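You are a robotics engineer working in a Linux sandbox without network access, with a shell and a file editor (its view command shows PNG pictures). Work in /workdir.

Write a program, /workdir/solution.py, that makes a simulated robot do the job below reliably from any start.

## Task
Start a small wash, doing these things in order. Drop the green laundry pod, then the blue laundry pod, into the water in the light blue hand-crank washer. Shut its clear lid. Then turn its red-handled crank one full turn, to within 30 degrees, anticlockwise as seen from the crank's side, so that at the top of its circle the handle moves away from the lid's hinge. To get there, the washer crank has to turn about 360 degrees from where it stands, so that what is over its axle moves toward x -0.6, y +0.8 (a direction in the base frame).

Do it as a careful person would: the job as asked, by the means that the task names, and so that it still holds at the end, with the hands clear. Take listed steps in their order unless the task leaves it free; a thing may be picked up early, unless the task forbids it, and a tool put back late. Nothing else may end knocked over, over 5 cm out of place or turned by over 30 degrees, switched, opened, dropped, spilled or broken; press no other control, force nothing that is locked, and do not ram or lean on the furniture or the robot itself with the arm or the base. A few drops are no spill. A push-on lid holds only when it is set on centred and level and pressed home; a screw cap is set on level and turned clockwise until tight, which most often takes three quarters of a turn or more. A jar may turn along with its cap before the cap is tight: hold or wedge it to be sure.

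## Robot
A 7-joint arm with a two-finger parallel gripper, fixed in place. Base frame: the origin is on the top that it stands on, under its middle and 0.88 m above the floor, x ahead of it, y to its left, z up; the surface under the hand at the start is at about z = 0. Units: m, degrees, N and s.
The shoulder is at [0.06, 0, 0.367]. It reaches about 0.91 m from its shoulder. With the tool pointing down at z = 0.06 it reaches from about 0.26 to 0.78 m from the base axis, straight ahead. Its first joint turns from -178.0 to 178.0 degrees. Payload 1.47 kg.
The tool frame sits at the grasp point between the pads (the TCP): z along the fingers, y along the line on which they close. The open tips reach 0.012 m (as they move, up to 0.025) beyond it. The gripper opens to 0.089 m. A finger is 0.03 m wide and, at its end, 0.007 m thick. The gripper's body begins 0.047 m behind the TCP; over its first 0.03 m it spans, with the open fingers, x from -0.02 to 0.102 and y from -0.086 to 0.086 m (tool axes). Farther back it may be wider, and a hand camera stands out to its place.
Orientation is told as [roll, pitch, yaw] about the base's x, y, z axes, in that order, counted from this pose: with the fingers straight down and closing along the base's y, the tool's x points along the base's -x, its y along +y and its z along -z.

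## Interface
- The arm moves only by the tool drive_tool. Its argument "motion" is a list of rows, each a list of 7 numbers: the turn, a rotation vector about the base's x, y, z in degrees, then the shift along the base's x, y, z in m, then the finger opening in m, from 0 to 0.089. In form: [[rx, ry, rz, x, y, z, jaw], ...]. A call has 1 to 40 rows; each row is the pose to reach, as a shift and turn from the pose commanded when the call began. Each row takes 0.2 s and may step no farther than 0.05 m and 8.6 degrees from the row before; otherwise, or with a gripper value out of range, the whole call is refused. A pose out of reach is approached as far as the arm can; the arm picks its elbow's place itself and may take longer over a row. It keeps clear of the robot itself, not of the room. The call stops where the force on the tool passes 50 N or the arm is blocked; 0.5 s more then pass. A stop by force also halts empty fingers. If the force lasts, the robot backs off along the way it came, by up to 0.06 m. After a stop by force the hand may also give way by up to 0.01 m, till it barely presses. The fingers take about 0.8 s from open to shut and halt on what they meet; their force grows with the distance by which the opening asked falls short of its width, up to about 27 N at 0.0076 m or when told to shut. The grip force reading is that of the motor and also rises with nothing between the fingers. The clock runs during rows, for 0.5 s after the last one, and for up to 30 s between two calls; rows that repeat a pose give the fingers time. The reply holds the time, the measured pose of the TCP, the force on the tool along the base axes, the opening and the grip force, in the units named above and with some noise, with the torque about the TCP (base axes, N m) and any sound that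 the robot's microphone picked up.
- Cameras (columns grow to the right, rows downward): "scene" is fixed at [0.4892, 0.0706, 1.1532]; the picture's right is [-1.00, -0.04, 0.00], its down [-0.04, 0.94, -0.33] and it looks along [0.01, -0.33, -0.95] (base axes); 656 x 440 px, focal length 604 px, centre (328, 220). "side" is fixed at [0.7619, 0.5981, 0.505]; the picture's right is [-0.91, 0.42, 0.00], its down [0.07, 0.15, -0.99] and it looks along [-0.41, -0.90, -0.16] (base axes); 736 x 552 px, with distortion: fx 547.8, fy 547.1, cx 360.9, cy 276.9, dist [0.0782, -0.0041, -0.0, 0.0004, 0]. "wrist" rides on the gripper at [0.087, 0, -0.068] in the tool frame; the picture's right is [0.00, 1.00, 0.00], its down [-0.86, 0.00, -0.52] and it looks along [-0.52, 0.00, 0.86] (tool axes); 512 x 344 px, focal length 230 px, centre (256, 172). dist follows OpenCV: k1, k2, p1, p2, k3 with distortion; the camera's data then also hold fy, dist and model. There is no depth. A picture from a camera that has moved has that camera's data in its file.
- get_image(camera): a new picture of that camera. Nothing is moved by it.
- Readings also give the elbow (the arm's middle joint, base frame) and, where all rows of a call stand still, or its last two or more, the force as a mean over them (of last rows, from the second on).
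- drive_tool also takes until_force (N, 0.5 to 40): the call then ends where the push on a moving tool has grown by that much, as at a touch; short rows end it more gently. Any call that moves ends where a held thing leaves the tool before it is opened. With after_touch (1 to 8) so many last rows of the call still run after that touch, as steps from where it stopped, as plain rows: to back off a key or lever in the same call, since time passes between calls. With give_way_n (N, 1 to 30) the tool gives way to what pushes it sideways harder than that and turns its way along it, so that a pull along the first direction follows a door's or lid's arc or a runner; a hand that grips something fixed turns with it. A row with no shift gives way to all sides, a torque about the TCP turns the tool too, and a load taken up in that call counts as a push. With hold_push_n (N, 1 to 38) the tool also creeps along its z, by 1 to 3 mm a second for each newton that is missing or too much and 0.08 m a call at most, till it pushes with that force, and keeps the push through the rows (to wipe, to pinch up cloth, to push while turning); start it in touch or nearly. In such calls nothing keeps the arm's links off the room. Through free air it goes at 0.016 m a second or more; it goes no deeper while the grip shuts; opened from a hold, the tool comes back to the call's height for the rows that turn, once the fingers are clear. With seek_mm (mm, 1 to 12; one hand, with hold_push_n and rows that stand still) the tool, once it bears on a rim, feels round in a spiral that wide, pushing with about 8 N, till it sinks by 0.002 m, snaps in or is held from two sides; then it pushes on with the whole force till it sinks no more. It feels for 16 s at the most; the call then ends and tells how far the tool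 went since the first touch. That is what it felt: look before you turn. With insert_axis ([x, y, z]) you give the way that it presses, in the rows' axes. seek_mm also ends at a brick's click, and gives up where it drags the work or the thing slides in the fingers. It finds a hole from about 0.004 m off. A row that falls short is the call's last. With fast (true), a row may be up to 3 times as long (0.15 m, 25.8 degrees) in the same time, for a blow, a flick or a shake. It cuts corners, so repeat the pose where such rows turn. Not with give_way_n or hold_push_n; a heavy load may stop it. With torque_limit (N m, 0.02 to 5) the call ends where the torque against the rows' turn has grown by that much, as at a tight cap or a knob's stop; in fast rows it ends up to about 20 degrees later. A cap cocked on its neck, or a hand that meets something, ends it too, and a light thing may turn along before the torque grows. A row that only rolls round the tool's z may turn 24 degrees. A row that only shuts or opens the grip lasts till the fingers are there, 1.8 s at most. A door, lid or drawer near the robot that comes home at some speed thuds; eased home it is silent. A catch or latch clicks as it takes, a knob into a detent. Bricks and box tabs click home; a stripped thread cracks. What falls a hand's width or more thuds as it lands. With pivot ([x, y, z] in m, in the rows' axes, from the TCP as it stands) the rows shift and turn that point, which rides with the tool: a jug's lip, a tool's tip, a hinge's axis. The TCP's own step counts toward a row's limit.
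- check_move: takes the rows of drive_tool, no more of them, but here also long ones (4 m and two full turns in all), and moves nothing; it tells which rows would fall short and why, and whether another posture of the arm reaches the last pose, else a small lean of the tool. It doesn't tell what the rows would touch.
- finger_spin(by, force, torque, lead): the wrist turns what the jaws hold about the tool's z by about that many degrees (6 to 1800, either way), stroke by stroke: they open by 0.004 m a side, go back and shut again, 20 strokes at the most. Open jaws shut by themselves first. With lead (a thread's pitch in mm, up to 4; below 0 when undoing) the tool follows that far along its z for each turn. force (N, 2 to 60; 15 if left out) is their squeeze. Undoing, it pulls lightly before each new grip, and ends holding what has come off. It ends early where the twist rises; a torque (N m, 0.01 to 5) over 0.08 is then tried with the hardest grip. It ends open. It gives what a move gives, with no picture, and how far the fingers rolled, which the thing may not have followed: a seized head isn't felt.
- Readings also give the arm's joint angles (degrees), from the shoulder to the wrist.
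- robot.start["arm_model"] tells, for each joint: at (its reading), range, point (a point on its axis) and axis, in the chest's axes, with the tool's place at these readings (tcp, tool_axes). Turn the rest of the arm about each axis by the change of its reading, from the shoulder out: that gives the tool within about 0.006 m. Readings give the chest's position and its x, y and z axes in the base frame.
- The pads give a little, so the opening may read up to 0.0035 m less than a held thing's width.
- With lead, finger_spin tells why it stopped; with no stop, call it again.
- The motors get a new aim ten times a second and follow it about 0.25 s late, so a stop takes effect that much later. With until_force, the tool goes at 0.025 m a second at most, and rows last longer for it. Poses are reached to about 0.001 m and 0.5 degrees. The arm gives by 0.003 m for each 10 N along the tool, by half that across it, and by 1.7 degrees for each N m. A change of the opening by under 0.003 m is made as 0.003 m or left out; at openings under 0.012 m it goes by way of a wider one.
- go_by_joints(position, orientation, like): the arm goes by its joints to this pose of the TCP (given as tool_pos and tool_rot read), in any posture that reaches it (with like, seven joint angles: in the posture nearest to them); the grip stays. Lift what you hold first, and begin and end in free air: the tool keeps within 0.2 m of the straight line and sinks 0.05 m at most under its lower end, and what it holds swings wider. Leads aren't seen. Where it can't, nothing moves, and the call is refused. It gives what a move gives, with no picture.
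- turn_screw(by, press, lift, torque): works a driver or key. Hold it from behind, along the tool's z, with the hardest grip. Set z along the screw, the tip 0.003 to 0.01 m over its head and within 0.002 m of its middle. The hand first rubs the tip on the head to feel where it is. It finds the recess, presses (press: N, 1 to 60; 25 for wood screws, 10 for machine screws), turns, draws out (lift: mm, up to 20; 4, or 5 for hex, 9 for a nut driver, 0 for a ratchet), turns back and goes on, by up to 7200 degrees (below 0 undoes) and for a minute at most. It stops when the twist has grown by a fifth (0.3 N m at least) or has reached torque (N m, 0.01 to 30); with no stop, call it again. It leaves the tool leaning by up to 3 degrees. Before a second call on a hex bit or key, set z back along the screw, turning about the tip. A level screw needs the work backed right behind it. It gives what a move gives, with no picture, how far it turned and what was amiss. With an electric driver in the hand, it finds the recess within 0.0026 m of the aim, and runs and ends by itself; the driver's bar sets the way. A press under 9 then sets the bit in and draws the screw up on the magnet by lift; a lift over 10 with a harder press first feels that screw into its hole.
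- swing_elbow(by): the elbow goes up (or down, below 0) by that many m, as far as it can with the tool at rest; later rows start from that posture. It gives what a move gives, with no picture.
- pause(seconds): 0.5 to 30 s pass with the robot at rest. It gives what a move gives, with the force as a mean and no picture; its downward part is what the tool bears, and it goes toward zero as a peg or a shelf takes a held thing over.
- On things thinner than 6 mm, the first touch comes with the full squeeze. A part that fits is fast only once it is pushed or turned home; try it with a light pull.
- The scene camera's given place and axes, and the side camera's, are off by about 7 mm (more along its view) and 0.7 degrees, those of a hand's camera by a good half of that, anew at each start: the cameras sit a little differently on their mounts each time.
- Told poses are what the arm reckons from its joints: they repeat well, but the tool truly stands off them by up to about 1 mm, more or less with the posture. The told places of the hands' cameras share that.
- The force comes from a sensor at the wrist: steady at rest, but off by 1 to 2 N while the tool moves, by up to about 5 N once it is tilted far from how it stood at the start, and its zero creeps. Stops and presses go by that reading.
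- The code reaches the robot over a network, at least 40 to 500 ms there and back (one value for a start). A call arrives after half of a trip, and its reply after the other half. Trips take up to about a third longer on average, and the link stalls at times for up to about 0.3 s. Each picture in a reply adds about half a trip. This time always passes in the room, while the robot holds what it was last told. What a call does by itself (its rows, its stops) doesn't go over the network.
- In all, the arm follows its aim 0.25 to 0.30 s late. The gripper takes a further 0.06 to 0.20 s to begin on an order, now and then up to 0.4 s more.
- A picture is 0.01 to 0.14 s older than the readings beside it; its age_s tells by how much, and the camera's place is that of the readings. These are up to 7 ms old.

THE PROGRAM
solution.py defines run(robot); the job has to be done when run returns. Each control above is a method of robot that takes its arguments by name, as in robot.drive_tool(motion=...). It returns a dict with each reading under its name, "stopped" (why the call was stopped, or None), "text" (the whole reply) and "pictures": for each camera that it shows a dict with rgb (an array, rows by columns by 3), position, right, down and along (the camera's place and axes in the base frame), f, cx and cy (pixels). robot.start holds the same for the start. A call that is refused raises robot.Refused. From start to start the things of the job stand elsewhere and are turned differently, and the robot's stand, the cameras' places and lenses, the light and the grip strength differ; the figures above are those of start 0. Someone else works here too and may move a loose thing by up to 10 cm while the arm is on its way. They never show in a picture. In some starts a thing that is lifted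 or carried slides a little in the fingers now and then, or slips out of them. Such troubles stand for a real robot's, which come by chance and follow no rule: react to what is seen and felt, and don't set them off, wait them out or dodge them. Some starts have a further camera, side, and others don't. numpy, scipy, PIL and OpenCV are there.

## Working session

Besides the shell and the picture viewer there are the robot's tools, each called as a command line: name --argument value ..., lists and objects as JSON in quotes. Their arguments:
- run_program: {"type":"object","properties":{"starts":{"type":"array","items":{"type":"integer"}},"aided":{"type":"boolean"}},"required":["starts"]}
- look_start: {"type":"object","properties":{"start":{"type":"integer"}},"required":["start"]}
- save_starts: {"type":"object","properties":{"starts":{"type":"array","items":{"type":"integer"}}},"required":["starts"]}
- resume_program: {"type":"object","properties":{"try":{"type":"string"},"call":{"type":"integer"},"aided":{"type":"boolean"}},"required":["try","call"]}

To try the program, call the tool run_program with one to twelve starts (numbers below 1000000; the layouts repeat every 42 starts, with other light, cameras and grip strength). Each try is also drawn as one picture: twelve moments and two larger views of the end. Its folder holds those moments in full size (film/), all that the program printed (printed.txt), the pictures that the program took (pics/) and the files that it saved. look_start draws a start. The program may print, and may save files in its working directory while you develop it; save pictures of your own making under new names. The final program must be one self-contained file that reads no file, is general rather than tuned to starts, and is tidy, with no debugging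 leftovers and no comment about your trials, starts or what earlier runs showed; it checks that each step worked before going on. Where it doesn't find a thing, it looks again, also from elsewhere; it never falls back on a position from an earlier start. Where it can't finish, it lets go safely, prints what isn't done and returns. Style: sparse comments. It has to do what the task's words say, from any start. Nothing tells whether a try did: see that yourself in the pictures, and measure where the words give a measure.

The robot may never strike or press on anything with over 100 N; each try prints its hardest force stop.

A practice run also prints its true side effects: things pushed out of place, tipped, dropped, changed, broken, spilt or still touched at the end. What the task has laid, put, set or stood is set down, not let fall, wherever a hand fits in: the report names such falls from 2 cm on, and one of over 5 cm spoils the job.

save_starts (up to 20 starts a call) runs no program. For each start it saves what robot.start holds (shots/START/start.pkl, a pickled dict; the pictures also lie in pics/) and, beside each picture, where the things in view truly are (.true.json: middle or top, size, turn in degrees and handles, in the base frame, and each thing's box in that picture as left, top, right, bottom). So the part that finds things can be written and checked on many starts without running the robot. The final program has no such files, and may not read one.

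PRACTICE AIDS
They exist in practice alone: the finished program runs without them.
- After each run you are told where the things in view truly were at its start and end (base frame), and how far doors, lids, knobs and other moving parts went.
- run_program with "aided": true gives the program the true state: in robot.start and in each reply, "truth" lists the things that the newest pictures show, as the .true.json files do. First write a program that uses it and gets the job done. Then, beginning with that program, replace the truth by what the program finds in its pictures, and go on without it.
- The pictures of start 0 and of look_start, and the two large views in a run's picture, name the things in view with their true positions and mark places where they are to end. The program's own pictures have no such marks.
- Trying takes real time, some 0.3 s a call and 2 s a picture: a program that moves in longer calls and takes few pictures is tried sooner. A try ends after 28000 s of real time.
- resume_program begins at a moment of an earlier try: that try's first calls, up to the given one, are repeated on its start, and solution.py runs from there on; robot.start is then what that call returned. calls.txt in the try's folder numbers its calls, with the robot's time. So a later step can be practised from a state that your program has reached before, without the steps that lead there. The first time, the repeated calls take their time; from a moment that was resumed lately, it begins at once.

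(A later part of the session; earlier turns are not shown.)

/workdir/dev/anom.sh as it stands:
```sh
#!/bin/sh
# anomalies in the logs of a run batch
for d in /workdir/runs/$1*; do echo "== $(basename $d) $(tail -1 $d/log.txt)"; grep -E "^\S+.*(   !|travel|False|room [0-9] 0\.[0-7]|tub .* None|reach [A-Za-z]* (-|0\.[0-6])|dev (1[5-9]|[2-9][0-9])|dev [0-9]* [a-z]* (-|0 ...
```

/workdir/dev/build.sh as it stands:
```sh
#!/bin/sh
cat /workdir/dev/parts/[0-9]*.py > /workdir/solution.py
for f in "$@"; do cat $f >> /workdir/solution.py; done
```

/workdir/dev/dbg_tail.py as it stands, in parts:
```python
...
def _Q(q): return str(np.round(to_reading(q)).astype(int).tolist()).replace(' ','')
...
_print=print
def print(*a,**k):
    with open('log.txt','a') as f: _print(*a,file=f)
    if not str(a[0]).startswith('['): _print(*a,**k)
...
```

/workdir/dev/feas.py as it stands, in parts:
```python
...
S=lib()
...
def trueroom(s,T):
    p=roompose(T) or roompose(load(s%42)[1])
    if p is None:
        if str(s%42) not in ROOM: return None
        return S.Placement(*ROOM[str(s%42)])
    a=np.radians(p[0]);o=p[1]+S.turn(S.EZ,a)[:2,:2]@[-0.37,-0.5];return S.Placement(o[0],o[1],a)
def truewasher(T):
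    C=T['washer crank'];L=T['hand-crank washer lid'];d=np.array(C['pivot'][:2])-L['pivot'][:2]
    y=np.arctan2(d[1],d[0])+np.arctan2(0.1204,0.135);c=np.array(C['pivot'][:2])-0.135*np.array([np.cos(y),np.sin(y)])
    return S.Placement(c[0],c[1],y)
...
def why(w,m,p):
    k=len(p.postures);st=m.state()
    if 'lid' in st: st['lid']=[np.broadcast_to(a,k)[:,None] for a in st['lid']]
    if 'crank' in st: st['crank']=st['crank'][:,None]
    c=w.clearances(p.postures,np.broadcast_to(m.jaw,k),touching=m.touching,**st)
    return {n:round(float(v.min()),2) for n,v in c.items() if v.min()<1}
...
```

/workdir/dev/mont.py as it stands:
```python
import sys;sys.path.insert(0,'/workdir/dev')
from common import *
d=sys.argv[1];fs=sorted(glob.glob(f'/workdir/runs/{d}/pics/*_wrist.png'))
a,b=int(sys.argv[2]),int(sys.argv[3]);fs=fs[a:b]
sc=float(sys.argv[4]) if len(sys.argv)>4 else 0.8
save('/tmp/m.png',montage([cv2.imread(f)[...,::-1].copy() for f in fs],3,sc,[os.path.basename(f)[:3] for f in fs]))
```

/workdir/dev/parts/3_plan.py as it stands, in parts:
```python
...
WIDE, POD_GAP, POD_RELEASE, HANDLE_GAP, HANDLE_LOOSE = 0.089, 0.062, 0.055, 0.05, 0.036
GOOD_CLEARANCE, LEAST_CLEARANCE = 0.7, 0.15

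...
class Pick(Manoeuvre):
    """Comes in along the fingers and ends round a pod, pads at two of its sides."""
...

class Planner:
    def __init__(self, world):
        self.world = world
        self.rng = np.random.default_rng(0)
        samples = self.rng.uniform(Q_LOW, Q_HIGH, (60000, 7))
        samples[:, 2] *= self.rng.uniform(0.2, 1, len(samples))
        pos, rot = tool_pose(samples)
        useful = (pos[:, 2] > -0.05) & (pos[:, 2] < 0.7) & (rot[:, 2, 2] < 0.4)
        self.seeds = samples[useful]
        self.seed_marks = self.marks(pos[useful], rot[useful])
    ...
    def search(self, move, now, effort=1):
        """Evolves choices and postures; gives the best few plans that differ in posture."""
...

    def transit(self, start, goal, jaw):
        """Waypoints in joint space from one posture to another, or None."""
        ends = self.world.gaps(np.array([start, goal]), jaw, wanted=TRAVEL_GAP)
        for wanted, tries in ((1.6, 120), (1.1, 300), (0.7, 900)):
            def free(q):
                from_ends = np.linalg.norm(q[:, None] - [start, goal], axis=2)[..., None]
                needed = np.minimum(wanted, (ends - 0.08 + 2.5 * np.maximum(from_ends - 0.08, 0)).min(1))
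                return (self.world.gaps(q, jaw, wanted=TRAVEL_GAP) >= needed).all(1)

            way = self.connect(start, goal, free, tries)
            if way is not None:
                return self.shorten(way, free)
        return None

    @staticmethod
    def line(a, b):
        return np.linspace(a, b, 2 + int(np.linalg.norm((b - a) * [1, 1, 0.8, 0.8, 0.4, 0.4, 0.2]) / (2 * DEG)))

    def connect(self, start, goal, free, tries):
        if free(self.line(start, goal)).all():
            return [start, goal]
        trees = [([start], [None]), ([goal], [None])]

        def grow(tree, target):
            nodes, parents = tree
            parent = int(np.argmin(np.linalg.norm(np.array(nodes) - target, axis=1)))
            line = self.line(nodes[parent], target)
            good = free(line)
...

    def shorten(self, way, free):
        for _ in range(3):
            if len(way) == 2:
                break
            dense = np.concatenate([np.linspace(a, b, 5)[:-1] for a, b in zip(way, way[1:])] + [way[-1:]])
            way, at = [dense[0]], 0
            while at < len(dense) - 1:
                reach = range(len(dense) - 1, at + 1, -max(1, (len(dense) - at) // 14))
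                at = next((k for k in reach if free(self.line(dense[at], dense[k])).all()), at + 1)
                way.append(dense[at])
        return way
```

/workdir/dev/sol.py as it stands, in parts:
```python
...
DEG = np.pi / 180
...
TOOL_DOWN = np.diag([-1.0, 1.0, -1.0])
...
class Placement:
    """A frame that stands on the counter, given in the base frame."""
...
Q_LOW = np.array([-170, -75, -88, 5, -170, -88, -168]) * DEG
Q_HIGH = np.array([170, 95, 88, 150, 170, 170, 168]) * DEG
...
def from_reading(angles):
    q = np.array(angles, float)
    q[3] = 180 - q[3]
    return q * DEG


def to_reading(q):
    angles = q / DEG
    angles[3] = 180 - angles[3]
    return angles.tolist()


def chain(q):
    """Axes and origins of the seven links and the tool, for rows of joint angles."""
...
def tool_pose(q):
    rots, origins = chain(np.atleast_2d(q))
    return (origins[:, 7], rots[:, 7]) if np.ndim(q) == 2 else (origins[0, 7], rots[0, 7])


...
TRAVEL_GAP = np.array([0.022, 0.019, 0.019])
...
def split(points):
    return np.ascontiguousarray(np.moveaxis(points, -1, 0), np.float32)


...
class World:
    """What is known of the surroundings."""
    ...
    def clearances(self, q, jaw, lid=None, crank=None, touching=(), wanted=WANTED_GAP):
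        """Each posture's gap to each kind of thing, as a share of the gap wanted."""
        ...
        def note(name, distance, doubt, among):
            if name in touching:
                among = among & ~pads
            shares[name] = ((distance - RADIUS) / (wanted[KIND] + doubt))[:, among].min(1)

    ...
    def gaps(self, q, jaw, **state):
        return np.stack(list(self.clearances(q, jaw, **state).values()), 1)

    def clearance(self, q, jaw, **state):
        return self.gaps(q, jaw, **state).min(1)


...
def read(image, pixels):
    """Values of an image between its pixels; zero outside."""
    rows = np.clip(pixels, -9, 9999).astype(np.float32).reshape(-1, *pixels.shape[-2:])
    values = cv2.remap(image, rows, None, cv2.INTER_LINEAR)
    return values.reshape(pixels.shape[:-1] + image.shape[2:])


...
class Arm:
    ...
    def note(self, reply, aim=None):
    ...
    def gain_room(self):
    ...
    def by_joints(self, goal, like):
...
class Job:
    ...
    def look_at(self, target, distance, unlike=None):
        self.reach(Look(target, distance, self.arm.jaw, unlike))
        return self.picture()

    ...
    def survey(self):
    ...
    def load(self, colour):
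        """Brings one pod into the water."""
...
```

```bash
cd /workdir; dev/anom.sh 014 | grep -v -E "pods|fit 1.*\[[0-9]+ +[0-9] " | cut -c1-120; tail -22 runs/014_start147/log.txt | cut -c1-140
```

```text
== 014_start138 Done: turn the crank
[   7   2]    go None [11,0,-21,83,16,86,-91] dev 18 washer 1.64
[ 122  18]    go None [61,-2,-75,168,3,10,156] dev 23 self 2.23
[ 149  21]    ! None ['heard: click'] F [-0.1, 0.0, 0.4] pos [0.5505, -0.1632, 0.3993]
[ 162  21]    ! stopped in row 3: touch [] F [-1.0, 0.1, 2.1] pos [0.5371, -0.2295, 0.2478]
[ 187  34] reach TurnCrank 0.79 [20,49,-48,78,28,40,-24] 1-91
[ 268  62] reach PushCrank 1.22 [-9,59,-22,49,11,56,-121] 85-115
[ 328  94] reach PushCrank 1.12 [-48,72,48,45,-26,55,-53] 113-143
[ 384 136] reach PushCrank 0.36 [-17,65,-9,46,6,52,35] 142-172
[ 416 143] reach TurnCrank 0.78 [10,78,-10,48,-64,72,37] 174-264
[ 513 160] reach TurnCrank 1.32 [10,55,-9,68,-54,55,35] 263-360
== 014_start139 Done: turn the crank
[   0   2] room 2 0.43 (0.3605 -1.2301 103.2)
[   6   5] room 4 0.73 (-0.6168 -0.1000 315.8)
[  42  13] room 6 0.65 (-0.6134 -0.0904 315.2)
[ 156  29] reach PushLid 0.18 [-54,47,-2,41,-4,56,-2] 
[ 162  29]    ! None ['heard: click'] F [0.4, 1.2, 0.7] pos [0.4485, -0.5533, 0.4148]
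[ 177  29]    ! stopped in row 3: touch [] F [-0.5, 0.9, 1.3] pos [0.4447, -0.4743, 0.2471]
[ 216  39] reach TurnCrank 0.75 [-53,53,-50,109,130,97,-41] -0-360
== 014_start142 Done: turn the crank
[  54  11]    ! None ['heard: thud'] F [0.0, 0.0, 0.0] pos [0.5961, -0.1752, 0.243]
[ 127  18]    ! None ['heard: click'] F [-0.2, -0.1, 0.0] pos [0.6819, -0.0949, 0.3906]
[ 142  18]    ! stopped in row 3: touch [] F [-0.5, 0.0, 1.3] pos [0.596, -0.2035, 0.2514]
[ 166  28] reach TurnCrank 0.88 [14,39,-19,84,-35,31,11] -1-89
[ 238  55] reach PushCrank 1.22 [-2,54,-22,61,38,43,-68] 83-113
[ 293  98] reach PushCrank 0.59 [-6,58,-6,56,-18,42,60] 113-143
[ 349 139] reach TurnCrank 0.29 [9,83,9,47,-95,82,40] 145-175
[ 385 143] reach TurnCrank 1.28 [23,74,-28,54,-35,56,23] 176-360
== 014_start147 Stopped: no safe way was found for the arm. Not done: drop in the blue pod, shut the lid, turn the crank
[  18   8] room 4 0.59 (0.5006 -0.5775 90.8)
[  64  18]    go None [31,-72,-37,102,-37,121,-78] dev 26 room 1.70
[  64  19]    go refused [0,-75,-20,88,27,75,-124] dev 48 room 1.70
[ 105  25]    go refused [116,14,-52,150,6,100,-45] dev 22 room 1.04
[ 106  29]    go refused [124,13,-58,150,-10,79,-87] dev 42 room 0.95
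[ 112  32]    go refused [121,8,-41,156,15,85,-31] dev 22 stand 0.73
[ 116  32]   travel the arm keeps straying from its way
[ 134  38]    go refused [124,38,-82,156,38,63,127] dev 17 room 1.36
[ 136  43]   travel no way
[ 136  49]   travel no way
[ 136  54]   travel no way
[ 157  56]    go refused [122,39,-80,155,40,62,-27] dev 55 handle 1.07
[ 161  61]   travel no way
[ 161  65]   travel no way
[ 161  70]   travel no way
[ 161  76]   travel no way
== 014_start151 Done: turn the crank
[  15   7] room 4 0.74 (-0.6719 -0.0097 314.5)
[  65  12]    go None [-62,2,-1,120,-19,41,120] dev 18 room 1.84
[  86  14]    go None [-81,-1,0,156,-20,44,135] dev 17 self 2.23
[  87  14]    go None [-75,-1,-12,158,-19,40,146] dev 26 room 2.22
[  89  14]    go None [-76,-1,-14,159,-18,38,151] dev 26 room 2.16
[  89  14]   travel the arm keeps straying from its way
[ 133  17]    go None [-44,-1,-20,122,-16,42,58] dev 15 room 1.64
[ 138  18]    go None [-44,0,-21,106,-10,60,110] dev 17 room 1.84
[ 156  20]    ! None ['heard: click'] F [-0.1, 0.3, 0.3] pos [0.3265, -0.4856, 0.4096]
[ 172  21]    ! stopped in row 3: touch [] F [0.1, 0.5, 1.7] pos [0.2398, -0.4437, 0.2497]
[ 201  33] reach TurnCrank 0.79 [-42,54,-44,62,-2,67,44] -0-90
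[ 270  48] reach TurnCrank 0.82 [-50,43,-49,130,-32,-50,98] 85-175
[ 359  90]   travel no way
[ 359  96]   travel no way
[ 359 101]   travel no way
[ 359 107]   travel no way
[ 359 111]   travel no way
[ 359 119]   travel no way
[ 401 125] reach PushCrank 1.02 [-104,71,3,102,-43,-66,61] 177-207
[ 408 130]   travel no way
[ 408 134]   travel no way
[ 464 155] reach TurnCrank 0.80 [-62,66,-37,49,36,68,28] 208-238
[ 508 163] reach TurnCrank 0.87 [-59,67,-48,50,55,72,21] 238-360
== 014_start161 Done: turn the crank
[  87  12]    go None [-31,-3,1,156,-30,44,136] dev 20 room 2.20
[  90  13]    go None [-30,0,-1,156,-30,41,138] dev 22 room 1.84
[  91  13]    go None [-30,2,-1,156,-30,40,141] dev 22 room 1.56
[ 152  18]    ! None ['heard: click'] F [1.1, 0.0, 0.0] pos [0.6, -0.0187, 0.3892]
[ 167  18]    ! stopped in row 3: touch [] F [-0.9, 0.5, 2.0] pos [0.5969, -0.1071, 0.251]
[ 192  28] reach TurnCrank 1.25 [37,57,-44,67,-11,50,8] 0-60
[ 246  44] reach TurnCrank 0.71 [4,50,-6,65,-31,44,10] 56-86
[ 326  81] reach PushCrank 1.09 [-13,55,0,56,30,50,54] 85-115
[ 382 113] reach PushCrank 0.98 [-24,64,11,48,34,58,115] 111-141
[ 449 150] reach PushCrank 0.43 [-33,74,9,59,86,66,-91] 142-172
[ 508 191] reach TurnCrank 0.23 [32,82,-31,50,-46,61,36] 177-207
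[ 551 196] reach TurnCrank 0.89 [27,75,-13,56,-66,66,44] 206-360
[  83  20] reach Drop 1.40 [58,-22,26,142,-14,50,-144] 
[  83  20]   fit 1 (0.1925 0.4051 304.8) c 0.0 [57 18  5] [0.89 1.   1.  ] True 
[  93  20]   tub green [ 0.016 -0.068  0.105]
Done: drop in the green pod
[  97  21] reach Look 1.49 [50,-23,21,163,-7,63,-156] 
[  97  21]   pods blue [('(0.1950 0.0659 -43.0)', 1.0, True)]
[ 105  25]    go refused [116,14,-52,150,6,100,-45] dev 22 room 1.04
[ 106  29]    go refused [124,13,-58,150,-10,79,-87] dev 42 room 0.95
[ 112  32]    go refused [121,8,-41,156,15,85,-31] dev 22 stand 0.73
[ 116  32]   travel the arm keeps straying from its way
[ 124  37]    go refused [125,34,-81,156,26,68,-36] dev 8 handle 0.98
[ 126  37]    go refused [123,36,-80,156,37,60,-42] dev 12 room 1.19
[ 134  38]    go refused [124,38,-82,156,38,63,127] dev 17 room 1.36
[ 136  43]   travel no way
[ 136  49]   travel no way
[ 136  54]   travel no way
[ 157  56]    go refused [122,39,-80,155,40,62,-27] dev 55 handle 1.07
[ 161  61]   travel no way
[ 161  65]   travel no way
[ 161  70]   travel no way
[ 161  76]   travel no way
Stopped: no safe way was found for the arm. Not done: drop in the blue pod, shut the lid, turn the crank
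```

View /workdir/runs/014_start147/film.png

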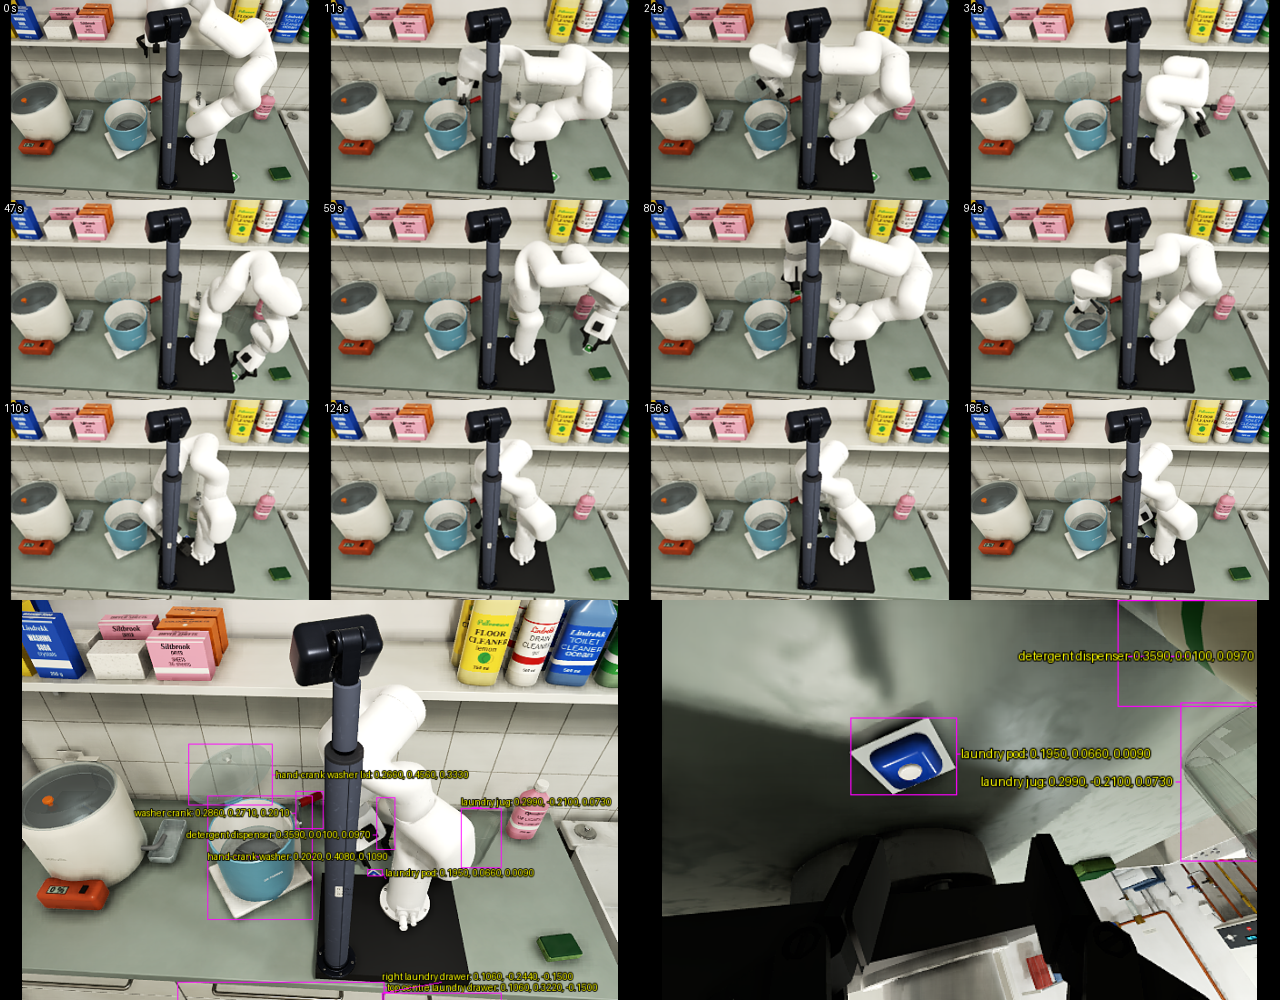

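```bash
cd /workdir; sed -n 55,85p runs/014_start147/calls.txt | cut -c1-260; grep -v "fit\|pods" runs/014_start147/log.txt | head -22 | cut -c1-120
```

```text
55 115.9 s drive_tool
56 116.8 s drive_tool
57 122.1 s go_by_joints
58 123.5 s go_by_joints
59 124.5 s go_by_joints
60 125.9 s drive_tool
61 127.3 s drive_tool
62 130.7 s go_by_joints
63 132.4 s go_by_joints
64 134.2 s go_by_joints
65 136.0 s drive_tool
66 155.7 s go_by_joints
67 157.3 s go_by_joints
68 160.8 s drive_tool
69 183.0 s drive_tool
70 185.2 s drive_tool
[   0   2] room 2 0.91 (0.4991 -0.5797 90.5)
[  12   3] reach LookAtWasher 1.48 [60,-50,17,153,0,56,11] 
[  18   4] reach LookAtWasher 1.50 [55,-32,27,129,-10,77,129] 
[  18   8] room 4 0.59 (0.5006 -0.5775 90.8)
[  37  13] reach Look 1.72 [-78,-7,-8,160,-23,49,140] 
[  40  13]    go None [-86,0,-3,158,-22,50,65] dev 10 self 2.23
[  43  13] reach Pick 1.28 [-99,7,6,155,-23,51,-8] 
[  51  14]   grip 0.0309 10.9 F [-0.2, 0.2, -0.1] crank 1
[  64  18]    go None [31,-72,-37,102,-37,121,-78] dev 26 room 1.70
[  64  19]    go refused [0,-75,-20,88,27,75,-124] dev 48 room 1.70
[  83  20] reach Drop 1.40 [58,-22,26,142,-14,50,-144] 
[  93  20]   tub green [ 0.016 -0.068  0.105]
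Done: drop in the green pod
[  97  21] reach Look 1.49 [50,-23,21,163,-7,63,-156] 
[ 105  25]    go refused [116,14,-52,150,6,100,-45] dev 22 room 1.04
[ 106  29]    go refused [124,13,-58,150,-10,79,-87] dev 42 room 0.95
[ 112  32]    go refused [121,8,-41,156,15,85,-31] dev 22 stand 0.73
[ 116  32]   travel the arm keeps straying from its way
[ 124  37]    go refused [125,34,-81,156,26,68,-36] dev 8 handle 0.98
[ 126  37]    go refused [123,36,-80,156,37,60,-42] dev 12 room 1.19
[ 134  38]    go refused [124,38,-82,156,38,63,127] dev 17 room 1.36
[ 136  43]   travel no way
```

```bash
cd /workdir/dev; cat > e2.py <<'E'

def run(robot):
    job=Job(robot);job.survey();a=job.arm;w=job.world;rng=np.random.default_rng(1);rec=[]
    w.washer_doubt=0.03
    for it in range(170):
        for _ in range(300):
            g=a.q+rng.uniform(-1,1,7)*np.array([30,25,30,25,50,40,70])*DEG*rng.uniform(.2,1)
            if (g>Q_LOW).all() and (g<Q_HIGH).all() and abs(g[0])<2.3 and abs(g[4])<2.2 and tool_pose(g)[1][2,2]<.3 and w.clearance(Planner.line(a.q,g)[2:],a.jaw).min()>1.5 and tool_pose(g)[0][2]<.65: break
        else:
            a.gain_room();job.look_at(w.washer.origin,.4);continue
        q0=a.q.copy();t0=a.reply['t'];pos,rot=tool_pose(g);ang=Rotation.from_matrix(rot@TOOL_DOWN).as_euler('xyz',degrees=True)
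        try:
            r=robot.go_by_joints(position=pos.tolist(),orientation=ang.tolist(),like=to_reading(g));a.note(r,(pos,rot));txt=r['stopped']
            if it==0: _print(r['text'])
        except robot.Refused as e: txt='REF '+str(e)
        rec.append(dict(q0=q0.tolist(),g=g.tolist(),q=a.q.tolist(),txt=txt,dt=a.reply['t']-t0,pos=a.reply['tool_pos']))
        _json.dump(rec,open('rec.json','w'))
E
./build.sh dbg_tail.py e2.py
```

```text
(no output)
```

run_program --starts '[29]' --aided true

```text
start 29: the program ran to its end; ended at 311 s after 180 calls; force stops 0; side effects: none; picture: runs/015_start29/film.png
truly, at the start (base frame, m): laundry pod middle [0.277, 0.078, 0.009], turned -139.0 degrees; hand-crank washer middle [0.694, -0.032, 0.109], turned -167.0 degrees; laundry pod middle [0.5, 0.091, 0.009], turned 120.0 degrees; hand-crank washer lid middle [0.713, -0.11, 0.333], turned to 74.7 degrees (shut 0.0, open 100.0); washer crank middle [0.535, -0.057, 0.201], turned to -0.0 degrees (shut 0.0, open 360.0)
truly, at the end (base frame, m): laundry pod middle [0.277, 0.078, 0.009], turned -139.0 degrees; hand-crank washer middle [0.694, -0.032, 0.109], turned -167.0 degrees; laundry pod middle [0.5, 0.091, 0.009], turned 120.0 degrees; hand-crank washer lid middle [0.713, -0.11, 0.333], turned to 74.7 degrees (shut 0.0, open 100.0); washer crank middle [0.535, -0.057, 0.201], turned to -0.0 degrees (shut 0.0, open 360.0); floor cleaner bottle middle [0.09, -0.309, 0.709], turned 172.0 degrees; drain cleaner bottle middle [-0.004, -0.309, 0.699], turned 179.0 degrees
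truly, parts that move: hand-crank washer lid turns from 0 (shut) to 100 (open) degrees: 74.7 at the start, 74.7 to 74.7 on the way, 74.7 at the end; washer crank turns from 0 (shut) to 360 (open) degrees: -0 at the start, -0 to -0 on the way, -0 at the end; detergent dispenser pump slides from 0 (shut) to 14 (open) mm: -0 at the start, -0 to -0 on the way, -0 at the end
t: 25.7
tool_pos: [0.5404, 0.0286, 0.4718]
tool_rot: [-9.3, -19.7, -37.7]
wrist_force: [0.0, -0.1, 0.0]
ft_torque: [0.01, 0.0, 0.01]
opening: 0.0888
grip_force: 0.0
joint angles: [-40.0, -7.8, 49.4, 102.5, -15.3, 76.4, -128.5]
elbow: [0.081, 0.0337, 0.6619]
chest position: [0.0, 0.0, 0.367]
chest axes: [[1.0, 0.0001, 0.0], [-0.0001, 1.0, 0.0], [0.0, 0.0, 1.0]]
```

```bash
cd /workdir/dev; cat > an.py <<'E'
from feas import *
np.set_printoptions(linewidth=200,suppress=True,precision=2)
R=json.load(open('/workdir/runs/015_start29/rec.json'));D=S.DEG
def null(q):
    rots,o=S.chain(q[None]);ax=rots[0,:7,:,2];J=np.c_[np.cross(ax,o[0,7]-o[0,:7]),ax].T
    u,s,vt=np.linalg.svd(J);n=vt[-1];return n*np.sign(n[2]),s[-1]
if __name__=='__main__':
  print(len(R),set(r['txt'] for r in R))
  for r in R[:170]:
    g,q,q0=(np.array(r[k]) for k in('g','q','q0'));n,s=null(g);r['dev']=(q-g)@n/D;r['step']=(g-q0)@n/D
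    # prediction by min-norm tracking of the straight cartesian path
    if r['txt']: print('REF',(q0/D).round(0),(g/D).round(0),r['txt'][:80]);continue
  ok=[r for r in R if not r['txt']]
  print(np.percentile([abs(r['dev']) for r in ok],[25,50,75,90,100]))
  print('fk err',np.percentile([np.linalg.norm(S.tool_pose(np.array(r['q']))[0]-r['pos'])*1e3 for r in ok],[50,100]))
  for r in ok[:45]: print((np.array(r['g'])/D).round(0),'dev %5.1f step %5.1f dt %.1f'%(r['dev'],r['step'],r['dt']))
E
python an.py
```

```text
170 {None}
[ 0.46  1.34  3.03  5.22 14.32]
fk err [0.51 1.3 ]
[ -45.   -8.   53.   78.  -14.   76. -129.] dev  -6.3 step   5.8 dt 6.4
[ -32.   -5.   50.   74.  -25.   87. -128.] dev  -4.4 step  -6.8 dt 1.2
[ -27.   -1.   49.   79.  -37.   88. -129.] dev   0.3 step  -0.3 dt 1.3
[ -20.   13.   54.   70.  -10.   89. -128.] dev  -0.3 step  -3.3 dt 1.5
[ -26.   18.   56.   73.  -18.   95. -139.] dev  -1.7 step   6.2 dt 1.3
[  -8.   31.   73.   72.  -35.   64. -123.] dev  -1.4 step  17.3 dt 1.6
[   4.   24.   62.   76.  -17.   86. -153.] dev   0.0 step -27.0 dt 1.6
[  26.   21.   67.   55.   -1.  116. -111.] dev   0.7 step   5.0 dt 2.0
[ 29.  17.  73.  50.  10. 104. -95.] dev   0.4 step   4.0 dt 1.3
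[ 12.  22.  68.  58.  20. 100. -59.] dev  -0.3 step  17.3 dt 1.8
[ 17.  19.  68.  54.  33.  95. -67.] dev   0.5 step  -7.2 dt 1.2
[  9.  27.  75.  44.  26.  92. -54.] dev   0.6 step  19.4 dt 1.3
[ -2.  20.  66.  46.  64. 109. -21.] dev  -0.4 step -11.2 dt 2.0
[ -0.  26.  70.  46.  51. 109. -33.] dev  -0.4 step   3.6 dt 1.2
[ 0. 33. 63. 53. 53. 95.  0.] dev  -0.7 step  12.9 dt 1.8
[-10.  48.  43.  64.  26.  87. -32.] dev  -0.3 step  -0.5 dt 2.4
[-21.  62.  52.  59.  34.  82. -42.] dev  -0.8 step   9.5 dt 2.1
[ -9.  53.  34.  75.  38.  97. -39.] dev   0.4 step -24.1 dt 1.3
[-10.  58.  40.  78.  41. 103. -26.] dev  -0.4 step   6.0 dt 1.3
[  0.  47.  28.  90.  54.  96. -52.] dev   1.1 step -23.3 dt 1.5
[ -3.  53.  27.  84.  66.  99. -68.] dev   1.6 step  -6.1 dt 1.4
[ -6.  34.  36.  90.  22. 121. -30.] dev  -0.8 step  19.5 dt 1.8
[ -8.  36.  53.  88.  44.  98. -41.] dev  -0.8 step  10.3 dt 1.5
[ -6.  33.  51.  94.  48. 100. -56.] dev   0.3 step  -7.4 dt 1.3
[-10.  29.  58.  88.  45.  92. -52.] dev  -0.4 step   9.6 dt 1.2
[-32.  11.  46.  91.  71.  76. -78.] dev  -1.5 step  -0.7 dt 1.5
[ -32.   12.   44.   94.   44.   97. -106.] dev  -0.5 step  -1.2 dt 1.6
[ -31.    9.   39.   93.   42.   99. -107.] dev   3.3 step  -3.5 dt 1.2
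[ -35.   13.   38.   98.   25.   93. -103.] dev  -2.9 step   2.5 dt 2.2
[ -16.   28.   41.   91.   39.   79. -119.] dev   0.3 step  -6.6 dt 1.6
[ -19.   25.   52.   85.   43.   65. -140.] dev   0.3 step   4.8 dt 2.1
[   4.   34.   69.   68.   57.   61. -149.] dev   2.1 step  -0.7 dt 2.2
[  -3.   35.   62.   65.   57.   46. -165.] dev   2.3 step  -1.2 dt 1.4
[ -10.   41.   75.   71.   65.   53. -146.] dev   0.8 step   4.7 dt 2.1
[ -21.   43.   67.   89.   36.   57. -109.] dev  -0.1 step  24.6 dt 2.6
[ -32.   38.   61.   94.   30.   42. -118.] dev  -1.8 step   2.1 dt 1.4
[ -24.   33.   67.   95.   54.   53. -126.] dev   0.3 step -16.8 dt 1.5
[ -25.   44.   54.   93.   56.   50. -117.] dev   2.6 step  -2.6 dt 2.1
[-15.  47.  69.  93.  33.  23. -71.] dev   0.2 step  44.4 dt 2.8
[-20.  52.  67.  94.  29.  17. -83.] dev   1.3 step  -1.2 dt 1.3
[-21.  47.  66. 101.  24.  17. -60.] dev   1.1 step  12.0 dt 1.7
[ -8.  46.  82.  95.  27.   6. -11.] dev  -0.3 step  26.8 dt 2.0
[ -8.  38.  73.  95.  40.   4. -37.] dev   3.1 step -27.3 dt 2.3
[  2.  26.  62.  88.  45.  22. -62.] dev   0.5 step -30.0 dt 1.5
[  3.  25.  65.  97.  28.  22. -97.] dev   2.4 step  -1.9 dt 1.9
```

```bash
cd /workdir/dev; cat > an2.py <<'E'
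from an import *
X=[];Y=[];prev=0
for r in R:
    g,q,q0=(np.array(r[k]) for k in('g','q','q0'));n,s=null(g);dev=(q-g)@n/D
    n0,_=null(q0);rots,o=S.chain(g[None]);e=lambda q:S.chain(q[None])[1][0,3]
    de=(e(g+1e-3*n)-e(g))/1e-3
    X.append(np.r_[n*g/D,n*30,(g-q0)@n/D,de*30]);Y.append(dev);r.update(dev=dev,n=n,de=de)
X=np.array(X);Y=np.array(Y);c,*_=np.linalg.lstsq(X,Y,rcond=None);print(c*10,Y.std(),(Y-X@c).std())
for i in np.argsort(-abs(Y))[:22]:
    r=R[i];print(i,(np.array(r['q0'])/D).round(0),(np.array(r['g'])/D).round(0),'dev %.1f'%r['dev'],r['n'])
print('autocorr',np.corrcoef(Y[1:],Y[:-1])[0,1])
E
python an2.py
```

```text
[-0.26  1.02 -0.26 -0.21 -0.6  -0.76 -0.51  0.56  0.89  0.26  2.52  0.3   1.14 -0.21 -0.31 -0.3   3.25 13.88] 3.076120379775513 2.4165486319054157
142 [   4.  -15.    3.   70.  -50.   42. -114.] [   5.   -3.   23.   63.  -45.   73. -158.] dev -14.3 [-0.72 -0.02  0.7  -0.    0.03 -0.03 -0.02]
90 [ 76.  50.  55. 112. -32.   3. -80.] [ 59.  39.  48. 107. -36.  -6. -94.] dev 9.2 [-0.06  0.09  0.06  0.12 -0.74  0.07  0.65]
148 [  21.  -14.   30.   57.  -94.   96. -115.] [  10.   -1.   34.   51.  -75.  116. -112.] dev -9.0 [-0.71 -0.01  0.7  -0.    0.01 -0.02 -0.  ]
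67 [ -4.  46.  64.  86.  34. -68. -71.] [  -1.   48.   78.   88.   29.  -54. -101.] dev -8.6 [-0.11  0.45  0.59  0.09 -0.08 -0.2  -0.62]
77 [ 26.  43.  60. 108.   1.   6. -22.] [ 15.  53.  59. 121.  12. -13.   2.] dev 8.5 [ 0.01  0.01  0.19  0.06  0.63  0.01 -0.75]
60 [  7.  38.  73.  81.  46. -56. -82.] [   0.   34.   84.   82.   61.  -48. -102.] dev -8.1 [-0.06  0.54  0.52  0.11 -0.16 -0.43 -0.46]
62 [  0.  32.  74.  80.  63. -45. -87.] [-16.  48.  81.  80.  50. -74. -93.] dev -7.9 [-0.09  0.53  0.52  0.09 -0.34 -0.37 -0.42]
59 [ 16.  24.  83.  99.  92. -69. -50.] [  6.  41.  78.  82.  45. -58. -86.] dev -7.5 [-0.13  0.5   0.57  0.1  -0.16 -0.32 -0.52]
64 [  -5.   37.   66.   82.   56.  -66. -106.] [-13.  46.  70.  81.  36. -71. -84.] dev -7.2 [-0.21  0.46  0.6   0.08 -0.25 -0.26 -0.49]
66 [ -9.  49.  66.  81.  38. -68. -67.] [ -6.  49.  69.  86.  32. -70. -75.] dev -7.1 [-0.21  0.44  0.62  0.08 -0.26 -0.22 -0.5 ]
68 [  0.  45.  72.  87.  30. -52. -96.] [ 12.  39.  63.  87.  29. -31. -76.] dev -6.9 [-0.17  0.25  0.49  0.1   0.36 -0.11 -0.72]
98 [ 47.  47.  54.  72. -26.  20. -41.] [ 48.  31.  67.  49. -12.  -5. -85.] dev -6.9 [ 0.03 -0.05  0.09 -0.03  0.76 -0.01 -0.64]
65 [-11.  43.  65.  81.  38. -69. -80.] [-10.  52.  70.  81.  37. -70. -71.] dev -6.8 [-0.19  0.47  0.59  0.08 -0.25 -0.27 -0.5 ]
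0 [ -46.    5.   45.   77.   -5.   64. -114.] [ -45.   -8.   53.   78.  -14.   76. -129.] dev -6.3 [-0.73 -0.15  0.62 -0.01  0.19 -0.04 -0.14]
72 [ 29.  34.  60.  77.  28. -26. -50.] [ 34.  41.  55.  78.  29. -30. -40.] dev 5.9 [-0.2   0.23  0.46  0.1   0.42 -0.11 -0.7 ]
70 [ 16.  34.  74.  85.  47. -25. -46.] [ 19.  28.  62.  72.  23. -36. -42.] dev -5.8 [-0.28  0.28  0.56  0.07  0.32 -0.1  -0.64]
63 [-15.  44.  77.  80.  53. -71. -90.] [  -6.   39.   70.   83.   54.  -69. -108.] dev -5.5 [-0.24  0.46  0.62  0.08 -0.29 -0.36 -0.37]
127 [   3.    2.   72.   40.  -41.   55. -160.] [   4.  -12.   82.   36.  -43.   40. -168.] dev -5.2 [-0.23 -0.5   0.2  -0.07  0.6  -0.33 -0.42]
61 [  1.  30.  79.  81.  62. -44. -98.] [ -0.  35.  77.  80.  62. -48. -89.] dev -5.0 [-0.17  0.51  0.57  0.11 -0.14 -0.41 -0.43]
116 [   0.   60.   60.   44.  -40.    9. -156.] [   2.   56.   67.   45.  -49.    0. -152.] dev 4.9 [ 0.05 -0.17  0.   -0.12  0.75 -0.13 -0.61]
158 [  25.  -12.   32.   48.  -38.   62. -145.] [  19.  -16.   24.   42.  -32.   52. -163.] dev -4.8 [-0.69 -0.09  0.65 -0.02  0.23 -0.1  -0.17]
114 [ -17.   73.   52.   20.  -70.  -32. -122.] [  -6.   56.   57.   41.  -30.   -5. -152.] dev -4.6 [ 0.02 -0.06  0.1  -0.08  0.76 -0.04 -0.64]
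autocorr 0.33161388819533866
```

```bash
cd /workdir/dev; cat > f5.py <<'E'
from feas import *
np.set_printoptions(linewidth=200,suppress=True,precision=2)
D=S.DEG
d,T=load(21);w=S.World();w.room=trueroom(21,T);w.washer=truewasher(T);w.washer_doubt=0.002;P=S.Planner(w);q=S.from_reading([50,-23,21,163,-7,63,-156])
pod=S.Placement(.195,.066,139*D);w.pods={'b':pod};m=S.Pick('b',pod)
for eff in(1,1,3,3):
    for p in P.search(m,q,eff): print(eff,'%.2f'%p.clearance,np.round(S.to_reading(p.postures[0])).astype(int),np.round(S.to_reading(p.postures[3])).astype(int),(p.choice/[1,D,D,D,1]),why(w,m,p))
    print()
E
OMP_NUM_THREADS=1 python f5.py; grep -h "reach Pick" ../runs/01[234]*/log.txt | awk '{print $(NF-1),$NF}' | sort -n | head -8
```

```text
1 0.69 [119  31 -77 155  31  58 -46] [103  39 -52 159  50  45 -57] [  1.64   3.54  -6.33 -31.42   0.02] {'stand': 0.69, 'room': 0.75, 'handle': 0.86}
1 0.75 [-93  18  55 162  13  51  -9] [-76  36  38 166   6  28  -3] [  0.01  -5.38 -22.   -44.7    0.15] {'counter': 0.76, 'stand': 0.76, 'room': 0.75}
1 0.72 [-121   44   70  162  -26   54   24] [-99  50  44 164 -41  34  31] [  0.01  -4.72 -20.72 -43.63   0.2 ] {'counter': 0.88, 'stand': 0.72, 'room': 0.74}
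1 0.68 [-119   40   72  163  -21   53 -157] [ -94   47   43  164  -35   32 -150] [ 2.92 -5.58 18.55 44.31  0.38] {'stand': 0.68, 'room': 0.71}
1 0.20 [116  13 -68 157   5  50  -4] [ 95  28 -41 162  27  33 -19] [  1.64  -2.41   8.37 -32.21  -0.39] {'stand': 0.2, 'room': 0.24, 'handle': 0.31}

1 0.89 [-129   61   73  162  -48   63 -142] [-116   65   50  164  -69   50 -132] [ 2.12  0.93 20.96 38.03 -0.07] {'stand': 0.9, 'room': 0.89}
1 0.90 [-119   36   73  164  -20   49 -165] [ -92   43   43  168  -33   27 -158] [ 2.12  1.02 22.   38.61 -0.05] {'stand': 0.96, 'room': 0.9}
1 0.68 [-99  19  62 163   9  48  -4] [-77  35  41 168   0  25   3] [  0.23  -3.34 -20.16 -41.61  -0.4 ] {'stand': 0.68, 'room': 0.69}
1 0.69 [-119   46   66  160  -28   55   23] [-101   52   44  164  -43   36   31] [  0.25  -4.87 -22.   -44.27  -0.2 ] {'counter': 0.83, 'stand': 0.77, 'room': 0.69}
1 0.31 [ -57   67   85  155  -65   90 -132] [ -57   69   67  158  -83   83 -131] [ 3.28 -3.34 -4.35 28.51 -0.13] {'stand': 0.34, 'room': 0.31}

3 0.96 [124  30 -80 157  32  56 146] [105  38 -51 160  53  42 134] [ 3.38 -5.62 -0.56 30.17 -0.17] {'stand': 0.97, 'room': 0.96, 'handle': 0.96}
3 0.79 [120  35 -77 154  35  60 -43] [106  42 -53 158  54  48 -53] [  1.25  -1.47  -3.39 -32.02  -0.03] {'stand': 0.96, 'room': 0.8, 'handle': 0.79}
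3 0.90 [-124   45   73  164  -33   53 -155] [-101   50   45  166  -51   33 -145] [ 2.66  1.2  21.6  38.02 -0.18] {'stand': 0.93, 'room': 0.9}
3 0.73 [-90  18  52 161  13  50 -10] [-75  35  39 167   7  27  -5] [  0.26  -4.62 -21.99 -43.54  -0.02] {'counter': 0.95, 'stand': 0.73, 'room': 0.73}
3 0.73 [-115   38   66  161  -18   51   15] [-94  45  42 166 -30  30  22] [  0.2   -4.37 -22.   -43.34  -0.11] {'counter': 0.98, 'stand': 0.74, 'room': 0.73}

3 1.06 [125  32 -81 157  34  57 -25] [106  39 -53 160  55  44 -37] [  1.72 -14.61   4.88 -29.29  -0.1 ] {}
3 0.85 [120  31 -78 155  32  57 140] [104  39 -52 159  52  44 129] [ 3.57 -1.14  3.01 31.28 -0.04] {'stand': 0.85, 'room': 0.85, 'handle': 0.86}
3 0.90 [-129   61   73  162  -48   63 -142] [-115   65   50  164  -69   49 -132] [ 2.78  1.   20.97 37.97 -0.08] {'stand': 0.91, 'room': 0.9}
3 0.72 [-90  18  52 161  13  50 -10] [-75  35  39 167   7  27  -5] [  0.57  -4.51 -22.   -43.58  -0.01] {'counter': 0.94, 'stand': 0.74, 'room': 0.72}
3 0.88 [-119   35   74  165  -20   48 -164] [ -90   42   43  168  -33   26 -156] [ 2.78  1.23 20.88 38.01 -0.13] {'stand': 0.94, 'self': 0.95, 'room': 0.88}

1.00 [-7,-1,-23,163,-47,34,-39]
1.20 [-26,-3,13,162,-18,36,-28]
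1.26 [-62,-1,-28,160,-21,38,-13]
1.28 [-99,7,6,155,-23,51,-8]
1.32 [-18,-1,-9,163,-8,17,76]
1.32 [16,-3,-26,163,-38,36,127]
1.39 [-38,22,-10,130,-5,26,118]
1.39 [-75,6,1,152,-7,26,104]
```

```bash
cd /workdir/dev; grep -n " 9[4-9]\.\| 10[0-5]\." ../runs/014_start147/calls.txt; cat > e3.py <<'E'

def run(robot):
    job=Job(robot);a=job.arm;w=job.world;P=job.planner
    w.room=Placement(0.4991,-0.5797,90.5*DEG);w.washer=Placement(0.1925,0.4051,304.8*DEG);w.washer_doubt=.002
    pod=Placement(.195,.066,139*DEG);w.pods={'blue':pod};m=Pick('blue',pod)
    plans=P.search(m,a.q,2);home=a.q.copy()
    for p in plans[:3]:
        way=P.transit(a.q,p.postures[0],a.jaw);_print('plan %.2f'%p.clearance,_Q(p.postures[0]),way and len(way))
        if not way: continue
        stages=[]
        for x,y in zip(way,way[1:]):
            n=int(np.ceil((np.abs(y-x)/DEG/[30,25,30,25,50,40,90]).max()+1e-6));stages+=list(np.linspace(x,y,n+1)[1:])
        done=[a.q.copy()]
        for g in stages:
            pos,rot=tool_pose(g);ang=Rotation.from_matrix(rot@TOOL_DOWN).as_euler('xyz',degrees=True);cl={k:round(float(v[0]),1) for k,v in w.clearances(g[None],a.jaw).items() if k in('stand','self','room')}
            try:
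                a.note(robot.go_by_joints(position=pos.tolist(),orientation=ang.tolist(),like=to_reading(g)),(pos,rot));_print('  ok',_Q(g),np.round((a.q-g)/DEG).astype(int),cl,a.reply['stopped'] or '');done.append(g)
            except robot.Refused as e:
                _print('  REF',_Q(g),cl,pos.round(2),str(e)[:200])
                row=[*Rotation.from_matrix(rot@a.rot.T).as_rotvec(degrees=True),*(pos-a.pos),a.jaw]
                _print('     ',robot.check_move(motion=[list(map(float,row))])['text'][:200]);break
        for g in done[-2::-1]: a.by_joints(g,g)
E
./build.sh dbg_tail.py e3.py
```

```text
47:47 94.1 s drive_tool
48:48 95.9 s go_by_joints
49:49 97.0 s go_by_joints
50:50 97.0 s get_image
51:51 103.4 s go_by_joints
52:52 105.3 s go_by_joints
```

resume_program --try "014_start147" --call 49 --aided true

```text
start 147: the program ran to its end; ended at 96 s after 0 calls; force stops 0; side effects: none; picture: runs/016_start147/film.png
truly, at the start (base frame, m): laundry pod middle [-0.023, -0.164, 0.009], turned 41.0 degrees; hand-crank washer middle [0.202, 0.408, 0.109], turned -55.0 degrees; laundry pod middle [0.195, 0.066, 0.009], turned 139.0 degrees; hand-crank washer lid middle [0.267, 0.456, 0.333], turned to 74.7 degrees (shut 0.0, open 100.0); washer crank middle [0.286, 0.271, 0.201], turned to -0.0 degrees (shut 0.0, open 360.0); dryer sheet box middle [0.305, 0.523, 0.635], turned -89.0 degrees; colour sheet box middle [0.37, 0.522, 0.635], turned -88.0 degrees; colour sheet box middle [0.436, 0.522, 0.635], turned -92.0 degrees; floor cleaner bottle middle [0.309, -0.11, 0.709], turned -98.0 degrees; floor cleaner bottle middle [0.382, -0.108, 0.709], turned -95.0 degrees; detergent dispenser pump middle [0.342, 0.01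, 0.22], slid to -0.0 (shut 0.0, open 0.014); salt block middle [0.313, 0.664, 0.62], turned -87.0 degrees
truly, at the end (base frame, m): hand-crank washer middle [0.202, 0.408, 0.109], turned -55.0 degrees; laundry pod middle [0.195, 0.066, 0.009], turned 139.0 degrees; hand-crank washer lid middle [0.266, 0.456, 0.333], turned to 74.7 degrees (shut 0.0, open 100.0); washer crank middle [0.286, 0.271, 0.201], turned to 0.0 degrees (shut 0.0, open 360.0); detergent dispenser pump middle [0.342, 0.01, 0.22], slid to -0.0 (shut 0.0, open 0.014); detergent dispenser middle [0.359, 0.01, 0.097], turned -90.0 degrees; top centre laundry drawer middle [0.106, 0.322, -0.15], slid to 0.0 (shut 0.0, open 0.42); laundry jug middle [0.299, -0.21, 0.073], turned 110.0 degrees
truly, parts that move: hand-crank washer lid turns from 0 (shut) to 100 (open) degrees: 74.7 at the start, 74.7 to 74.7 on the way, 74.7 at the end; washer crank turns from 0 (shut) to 360 (open) degrees: -0 at the start, -0 to -0 on the way, 0 at the end; detergent dispenser pump slides from 0 (shut) to 14 (open) mm: -0 at the start, -0 to -0 on the way, -0 at the end; right laundry drawer slides from 0 (shut) to 420 (open) mm: 0 at the start, 0 to 0 on the way, 0 at the end; top centre laundry drawer slides from 0 (shut) to 420 (open) mm: 0 at the start, 0 to 0 on the way, 0 at the end
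plan 1.01 [124,35,-81,157,37,60,-35] None
plan 0.55 [-88,16,49,162,17,52,-11] None
plan 0.66 [-128,56,70,161,-37,62,-147] None
```

```bash
cd /workdir/dev; cp parts/3_plan.py /tmp/3_plan_old.py; python - <<'E'
f='parts/3_plan.py';s=open(f).read()
a=s.index("    def transit(self, start, goal, jaw):");b=s.index("    def shorten(self, way, free):")
s=s[:a]+'''    def transit(self, start, goal, jaw):
        """Waypoints in joint space from one posture to another, or None."""
        ends = self.world.gaps(np.array([start, goal]), jaw, wanted=TRAVEL_GAP)
        trees = [Tree(start), Tree(goal)]
        for wanted, rounds in ((1.6, 24), (1.15, 60), (0.8, 120), (0.5, 200)):
            def free(q):
                from_ends = np.linalg.norm((q[:, None] - [start, goal]) * SWEEP, axis=2)[..., None]
                needed = np.minimum(wanted, (ends - 0.08 + 2.5 * np.maximum(from_ends - 0.08, 0)).min(1))
                return (self.world.gaps(q, jaw, wanted=TRAVEL_GAP) >= needed).all(1)

            if free(joint_line(start, goal)).all():
                return [start, goal]
            for attempt in range(rounds):
                one, other = trees[::-1] if attempt % 2 else trees
                sources = np.r_[one.nodes[self.rng.integers(0, len(one.nodes), 12)], one.nodes[-4:],
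                                other.nodes[self.rng.integers(0, len(other.nodes), 8)]]
                spread = 10 ** self.rng.uniform(-1.1, -0.1, (len(sources), 1)) / np.sqrt(SWEEP)
                one.grow(np.clip(sources + self.rng.normal(size=sources.shape) * spread, Q_LOW, Q_HIGH), free)
                for near, far in one.pairs(other):
                    if free(joint_line(one.nodes[near], other.nodes[far])).all():
                        way = one.branch(near)[::-1] + other.branch(far)
                        return self.shorten(way[::-1] if attempt % 2 else way, free)
        return None

'''+s[b:]
s=s.replace("self.line(","joint_line(")
s=s.replace('''class Planner:
''','''def joint_line(a, b):
    return np.linspace(a, b, 2 + int(np.linalg.norm((b - a) * SWEEP) / (2 * DEG)))


class Tree:
    """Postures that can be reached from a root without touching anything."""

    def __init__(self, root):
        self.nodes, self.parents, self.fresh = root[None], [None], 0

    def nearest(self, targets):
        apart = np.linalg.norm((targets[:, None] - self.nodes) * SWEEP, axis=2)
        return apart.argmin(1), apart.min(1)

    def grow(self, targets, free):
        parents, apart = self.nearest(targets)
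        steps = (targets - self.nodes[parents]) * np.minimum(1, 20 * DEG / (apart + 1e-9))[:, None]
        lines = self.nodes[parents, None] + steps[:, None] * np.linspace(0.125, 1, 8)[:, None]
        reached = free(lines.reshape(-1, 7)).reshape(-1, 8).cumprod(1).sum(1)
        grown = reached > 1
        self.fresh = len(self.nodes) - 1
        self.nodes = np.r_[self.nodes, lines[grown, reached[grown] - 1]]
        self.parents += parents[grown].tolist()

    def pairs(self, other):
        """The two newest nodes that are nearest to another tree, each with its partner there."""
        partners, apart = other.nearest(self.nodes[self.fresh:])
        return [(self.fresh + i, partners[i]) for i in np.argsort(apart)[:2]]

    def branch(self, node):
        way = []
        while node is not None:
            way.append(self.nodes[node])
            node = self.parents[node]
        return way


class Planner:
''')
s=s.replace("GOOD_CLEARANCE, LEAST","SWEEP = np.array([1, 1, 0.8, 0.8, 0.4, 0.4, 0.2])\nGOOD_CLEARANCE, LEAST")
open(f,'w').write(s)
f='parts/6_move.py';s=open(f).read();open(f,'w').write(s.replace("Planner.line(","joint_line("))
E
cat > b_tr.py <<'E'
from feas import *
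import re
D=S.DEG
cases=[]
for d in sorted(glob.glob('/workdir/runs/01[34]*')):
    log=open(d+'/log.txt').read();r=re.findall(r'room \d \S+ \((.*)\)',log)[-1].split();f=re.findall(r'fit 2 \((.*?)\)',log)[0].split()
    w=S.World();w.room=S.Placement(float(r[0]),float(r[1]),float(r[2])*D);w.washer=S.Placement(float(f[0]),float(f[1]),float(f[2])*D);w.washer_doubt=.002
    qs=[(m[0],S.from_reading(json.loads(m[1]))) for m in re.findall(r'reach (\w+) \S+ (\[.*?\])',log)]
    if '147' in d:
        for g in([124,35,-81,157,37,60,-35],[-88,16,49,162,17,52,-11],[-128,56,70,161,-37,62,-147],[120,35,-77,154,35,60,-43],[-119,36,73,164,-20,49,-165]): qs+=[('x',S.from_reading([50,-23,21,163,-7,63,-156])),('Pick',S.from_reading(g))]
    P=S.Planner(w);out=d[-12:]+' ';tot=0
    for (n0,a),(n1,b) in zip(qs,qs[1:]):
        if 'Crank' in n1 or 'Lid' in n0: w.lid=(0,0)
        if 'Crank' in n0 or 'Crank' in n1: 
            if 'Push' in n0+n1 or '147' in d: continue
        t=time.time();way=P.transit(a,b,.06 if 'Lid' not in n0+n1 else 0.);t=time.time()-t;tot+=t
        if way is None or t>2:
            cl=way and min(w.clearance(S.joint_line(x,y),.06).min() for x,y in zip(way,way[1:]))
            out+=f'[{n0}>{n1} {way and len(way)} {t:.1f}s {cl and round(float(cl),2)}] '
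    print(out,'%.1f'%tot,flush=True)
E
OMP_NUM_THREADS=1 python b_tr.py
```

```text
013_start127  1.4
013_start128  1.0
013_start129  0.9
013_start130  0.8
013_start131  1.1
013_start133  0.9
014_start138  3.5
014_start139  1.2
014_start142  1.1
014_start147 [x>Pick 8 2.5s 0.7] [Pick>x 10 4.2s 0.61] [x>Pick 7 2.9s 0.52]  21.0
014_start151  3.9
014_start161  1.3
```

```bash
cd /workdir/dev; sed -i 's/Planner.line/joint_line/' e2.py; ./build.sh dbg_tail.py e3.py
```

```text
(no output)
```

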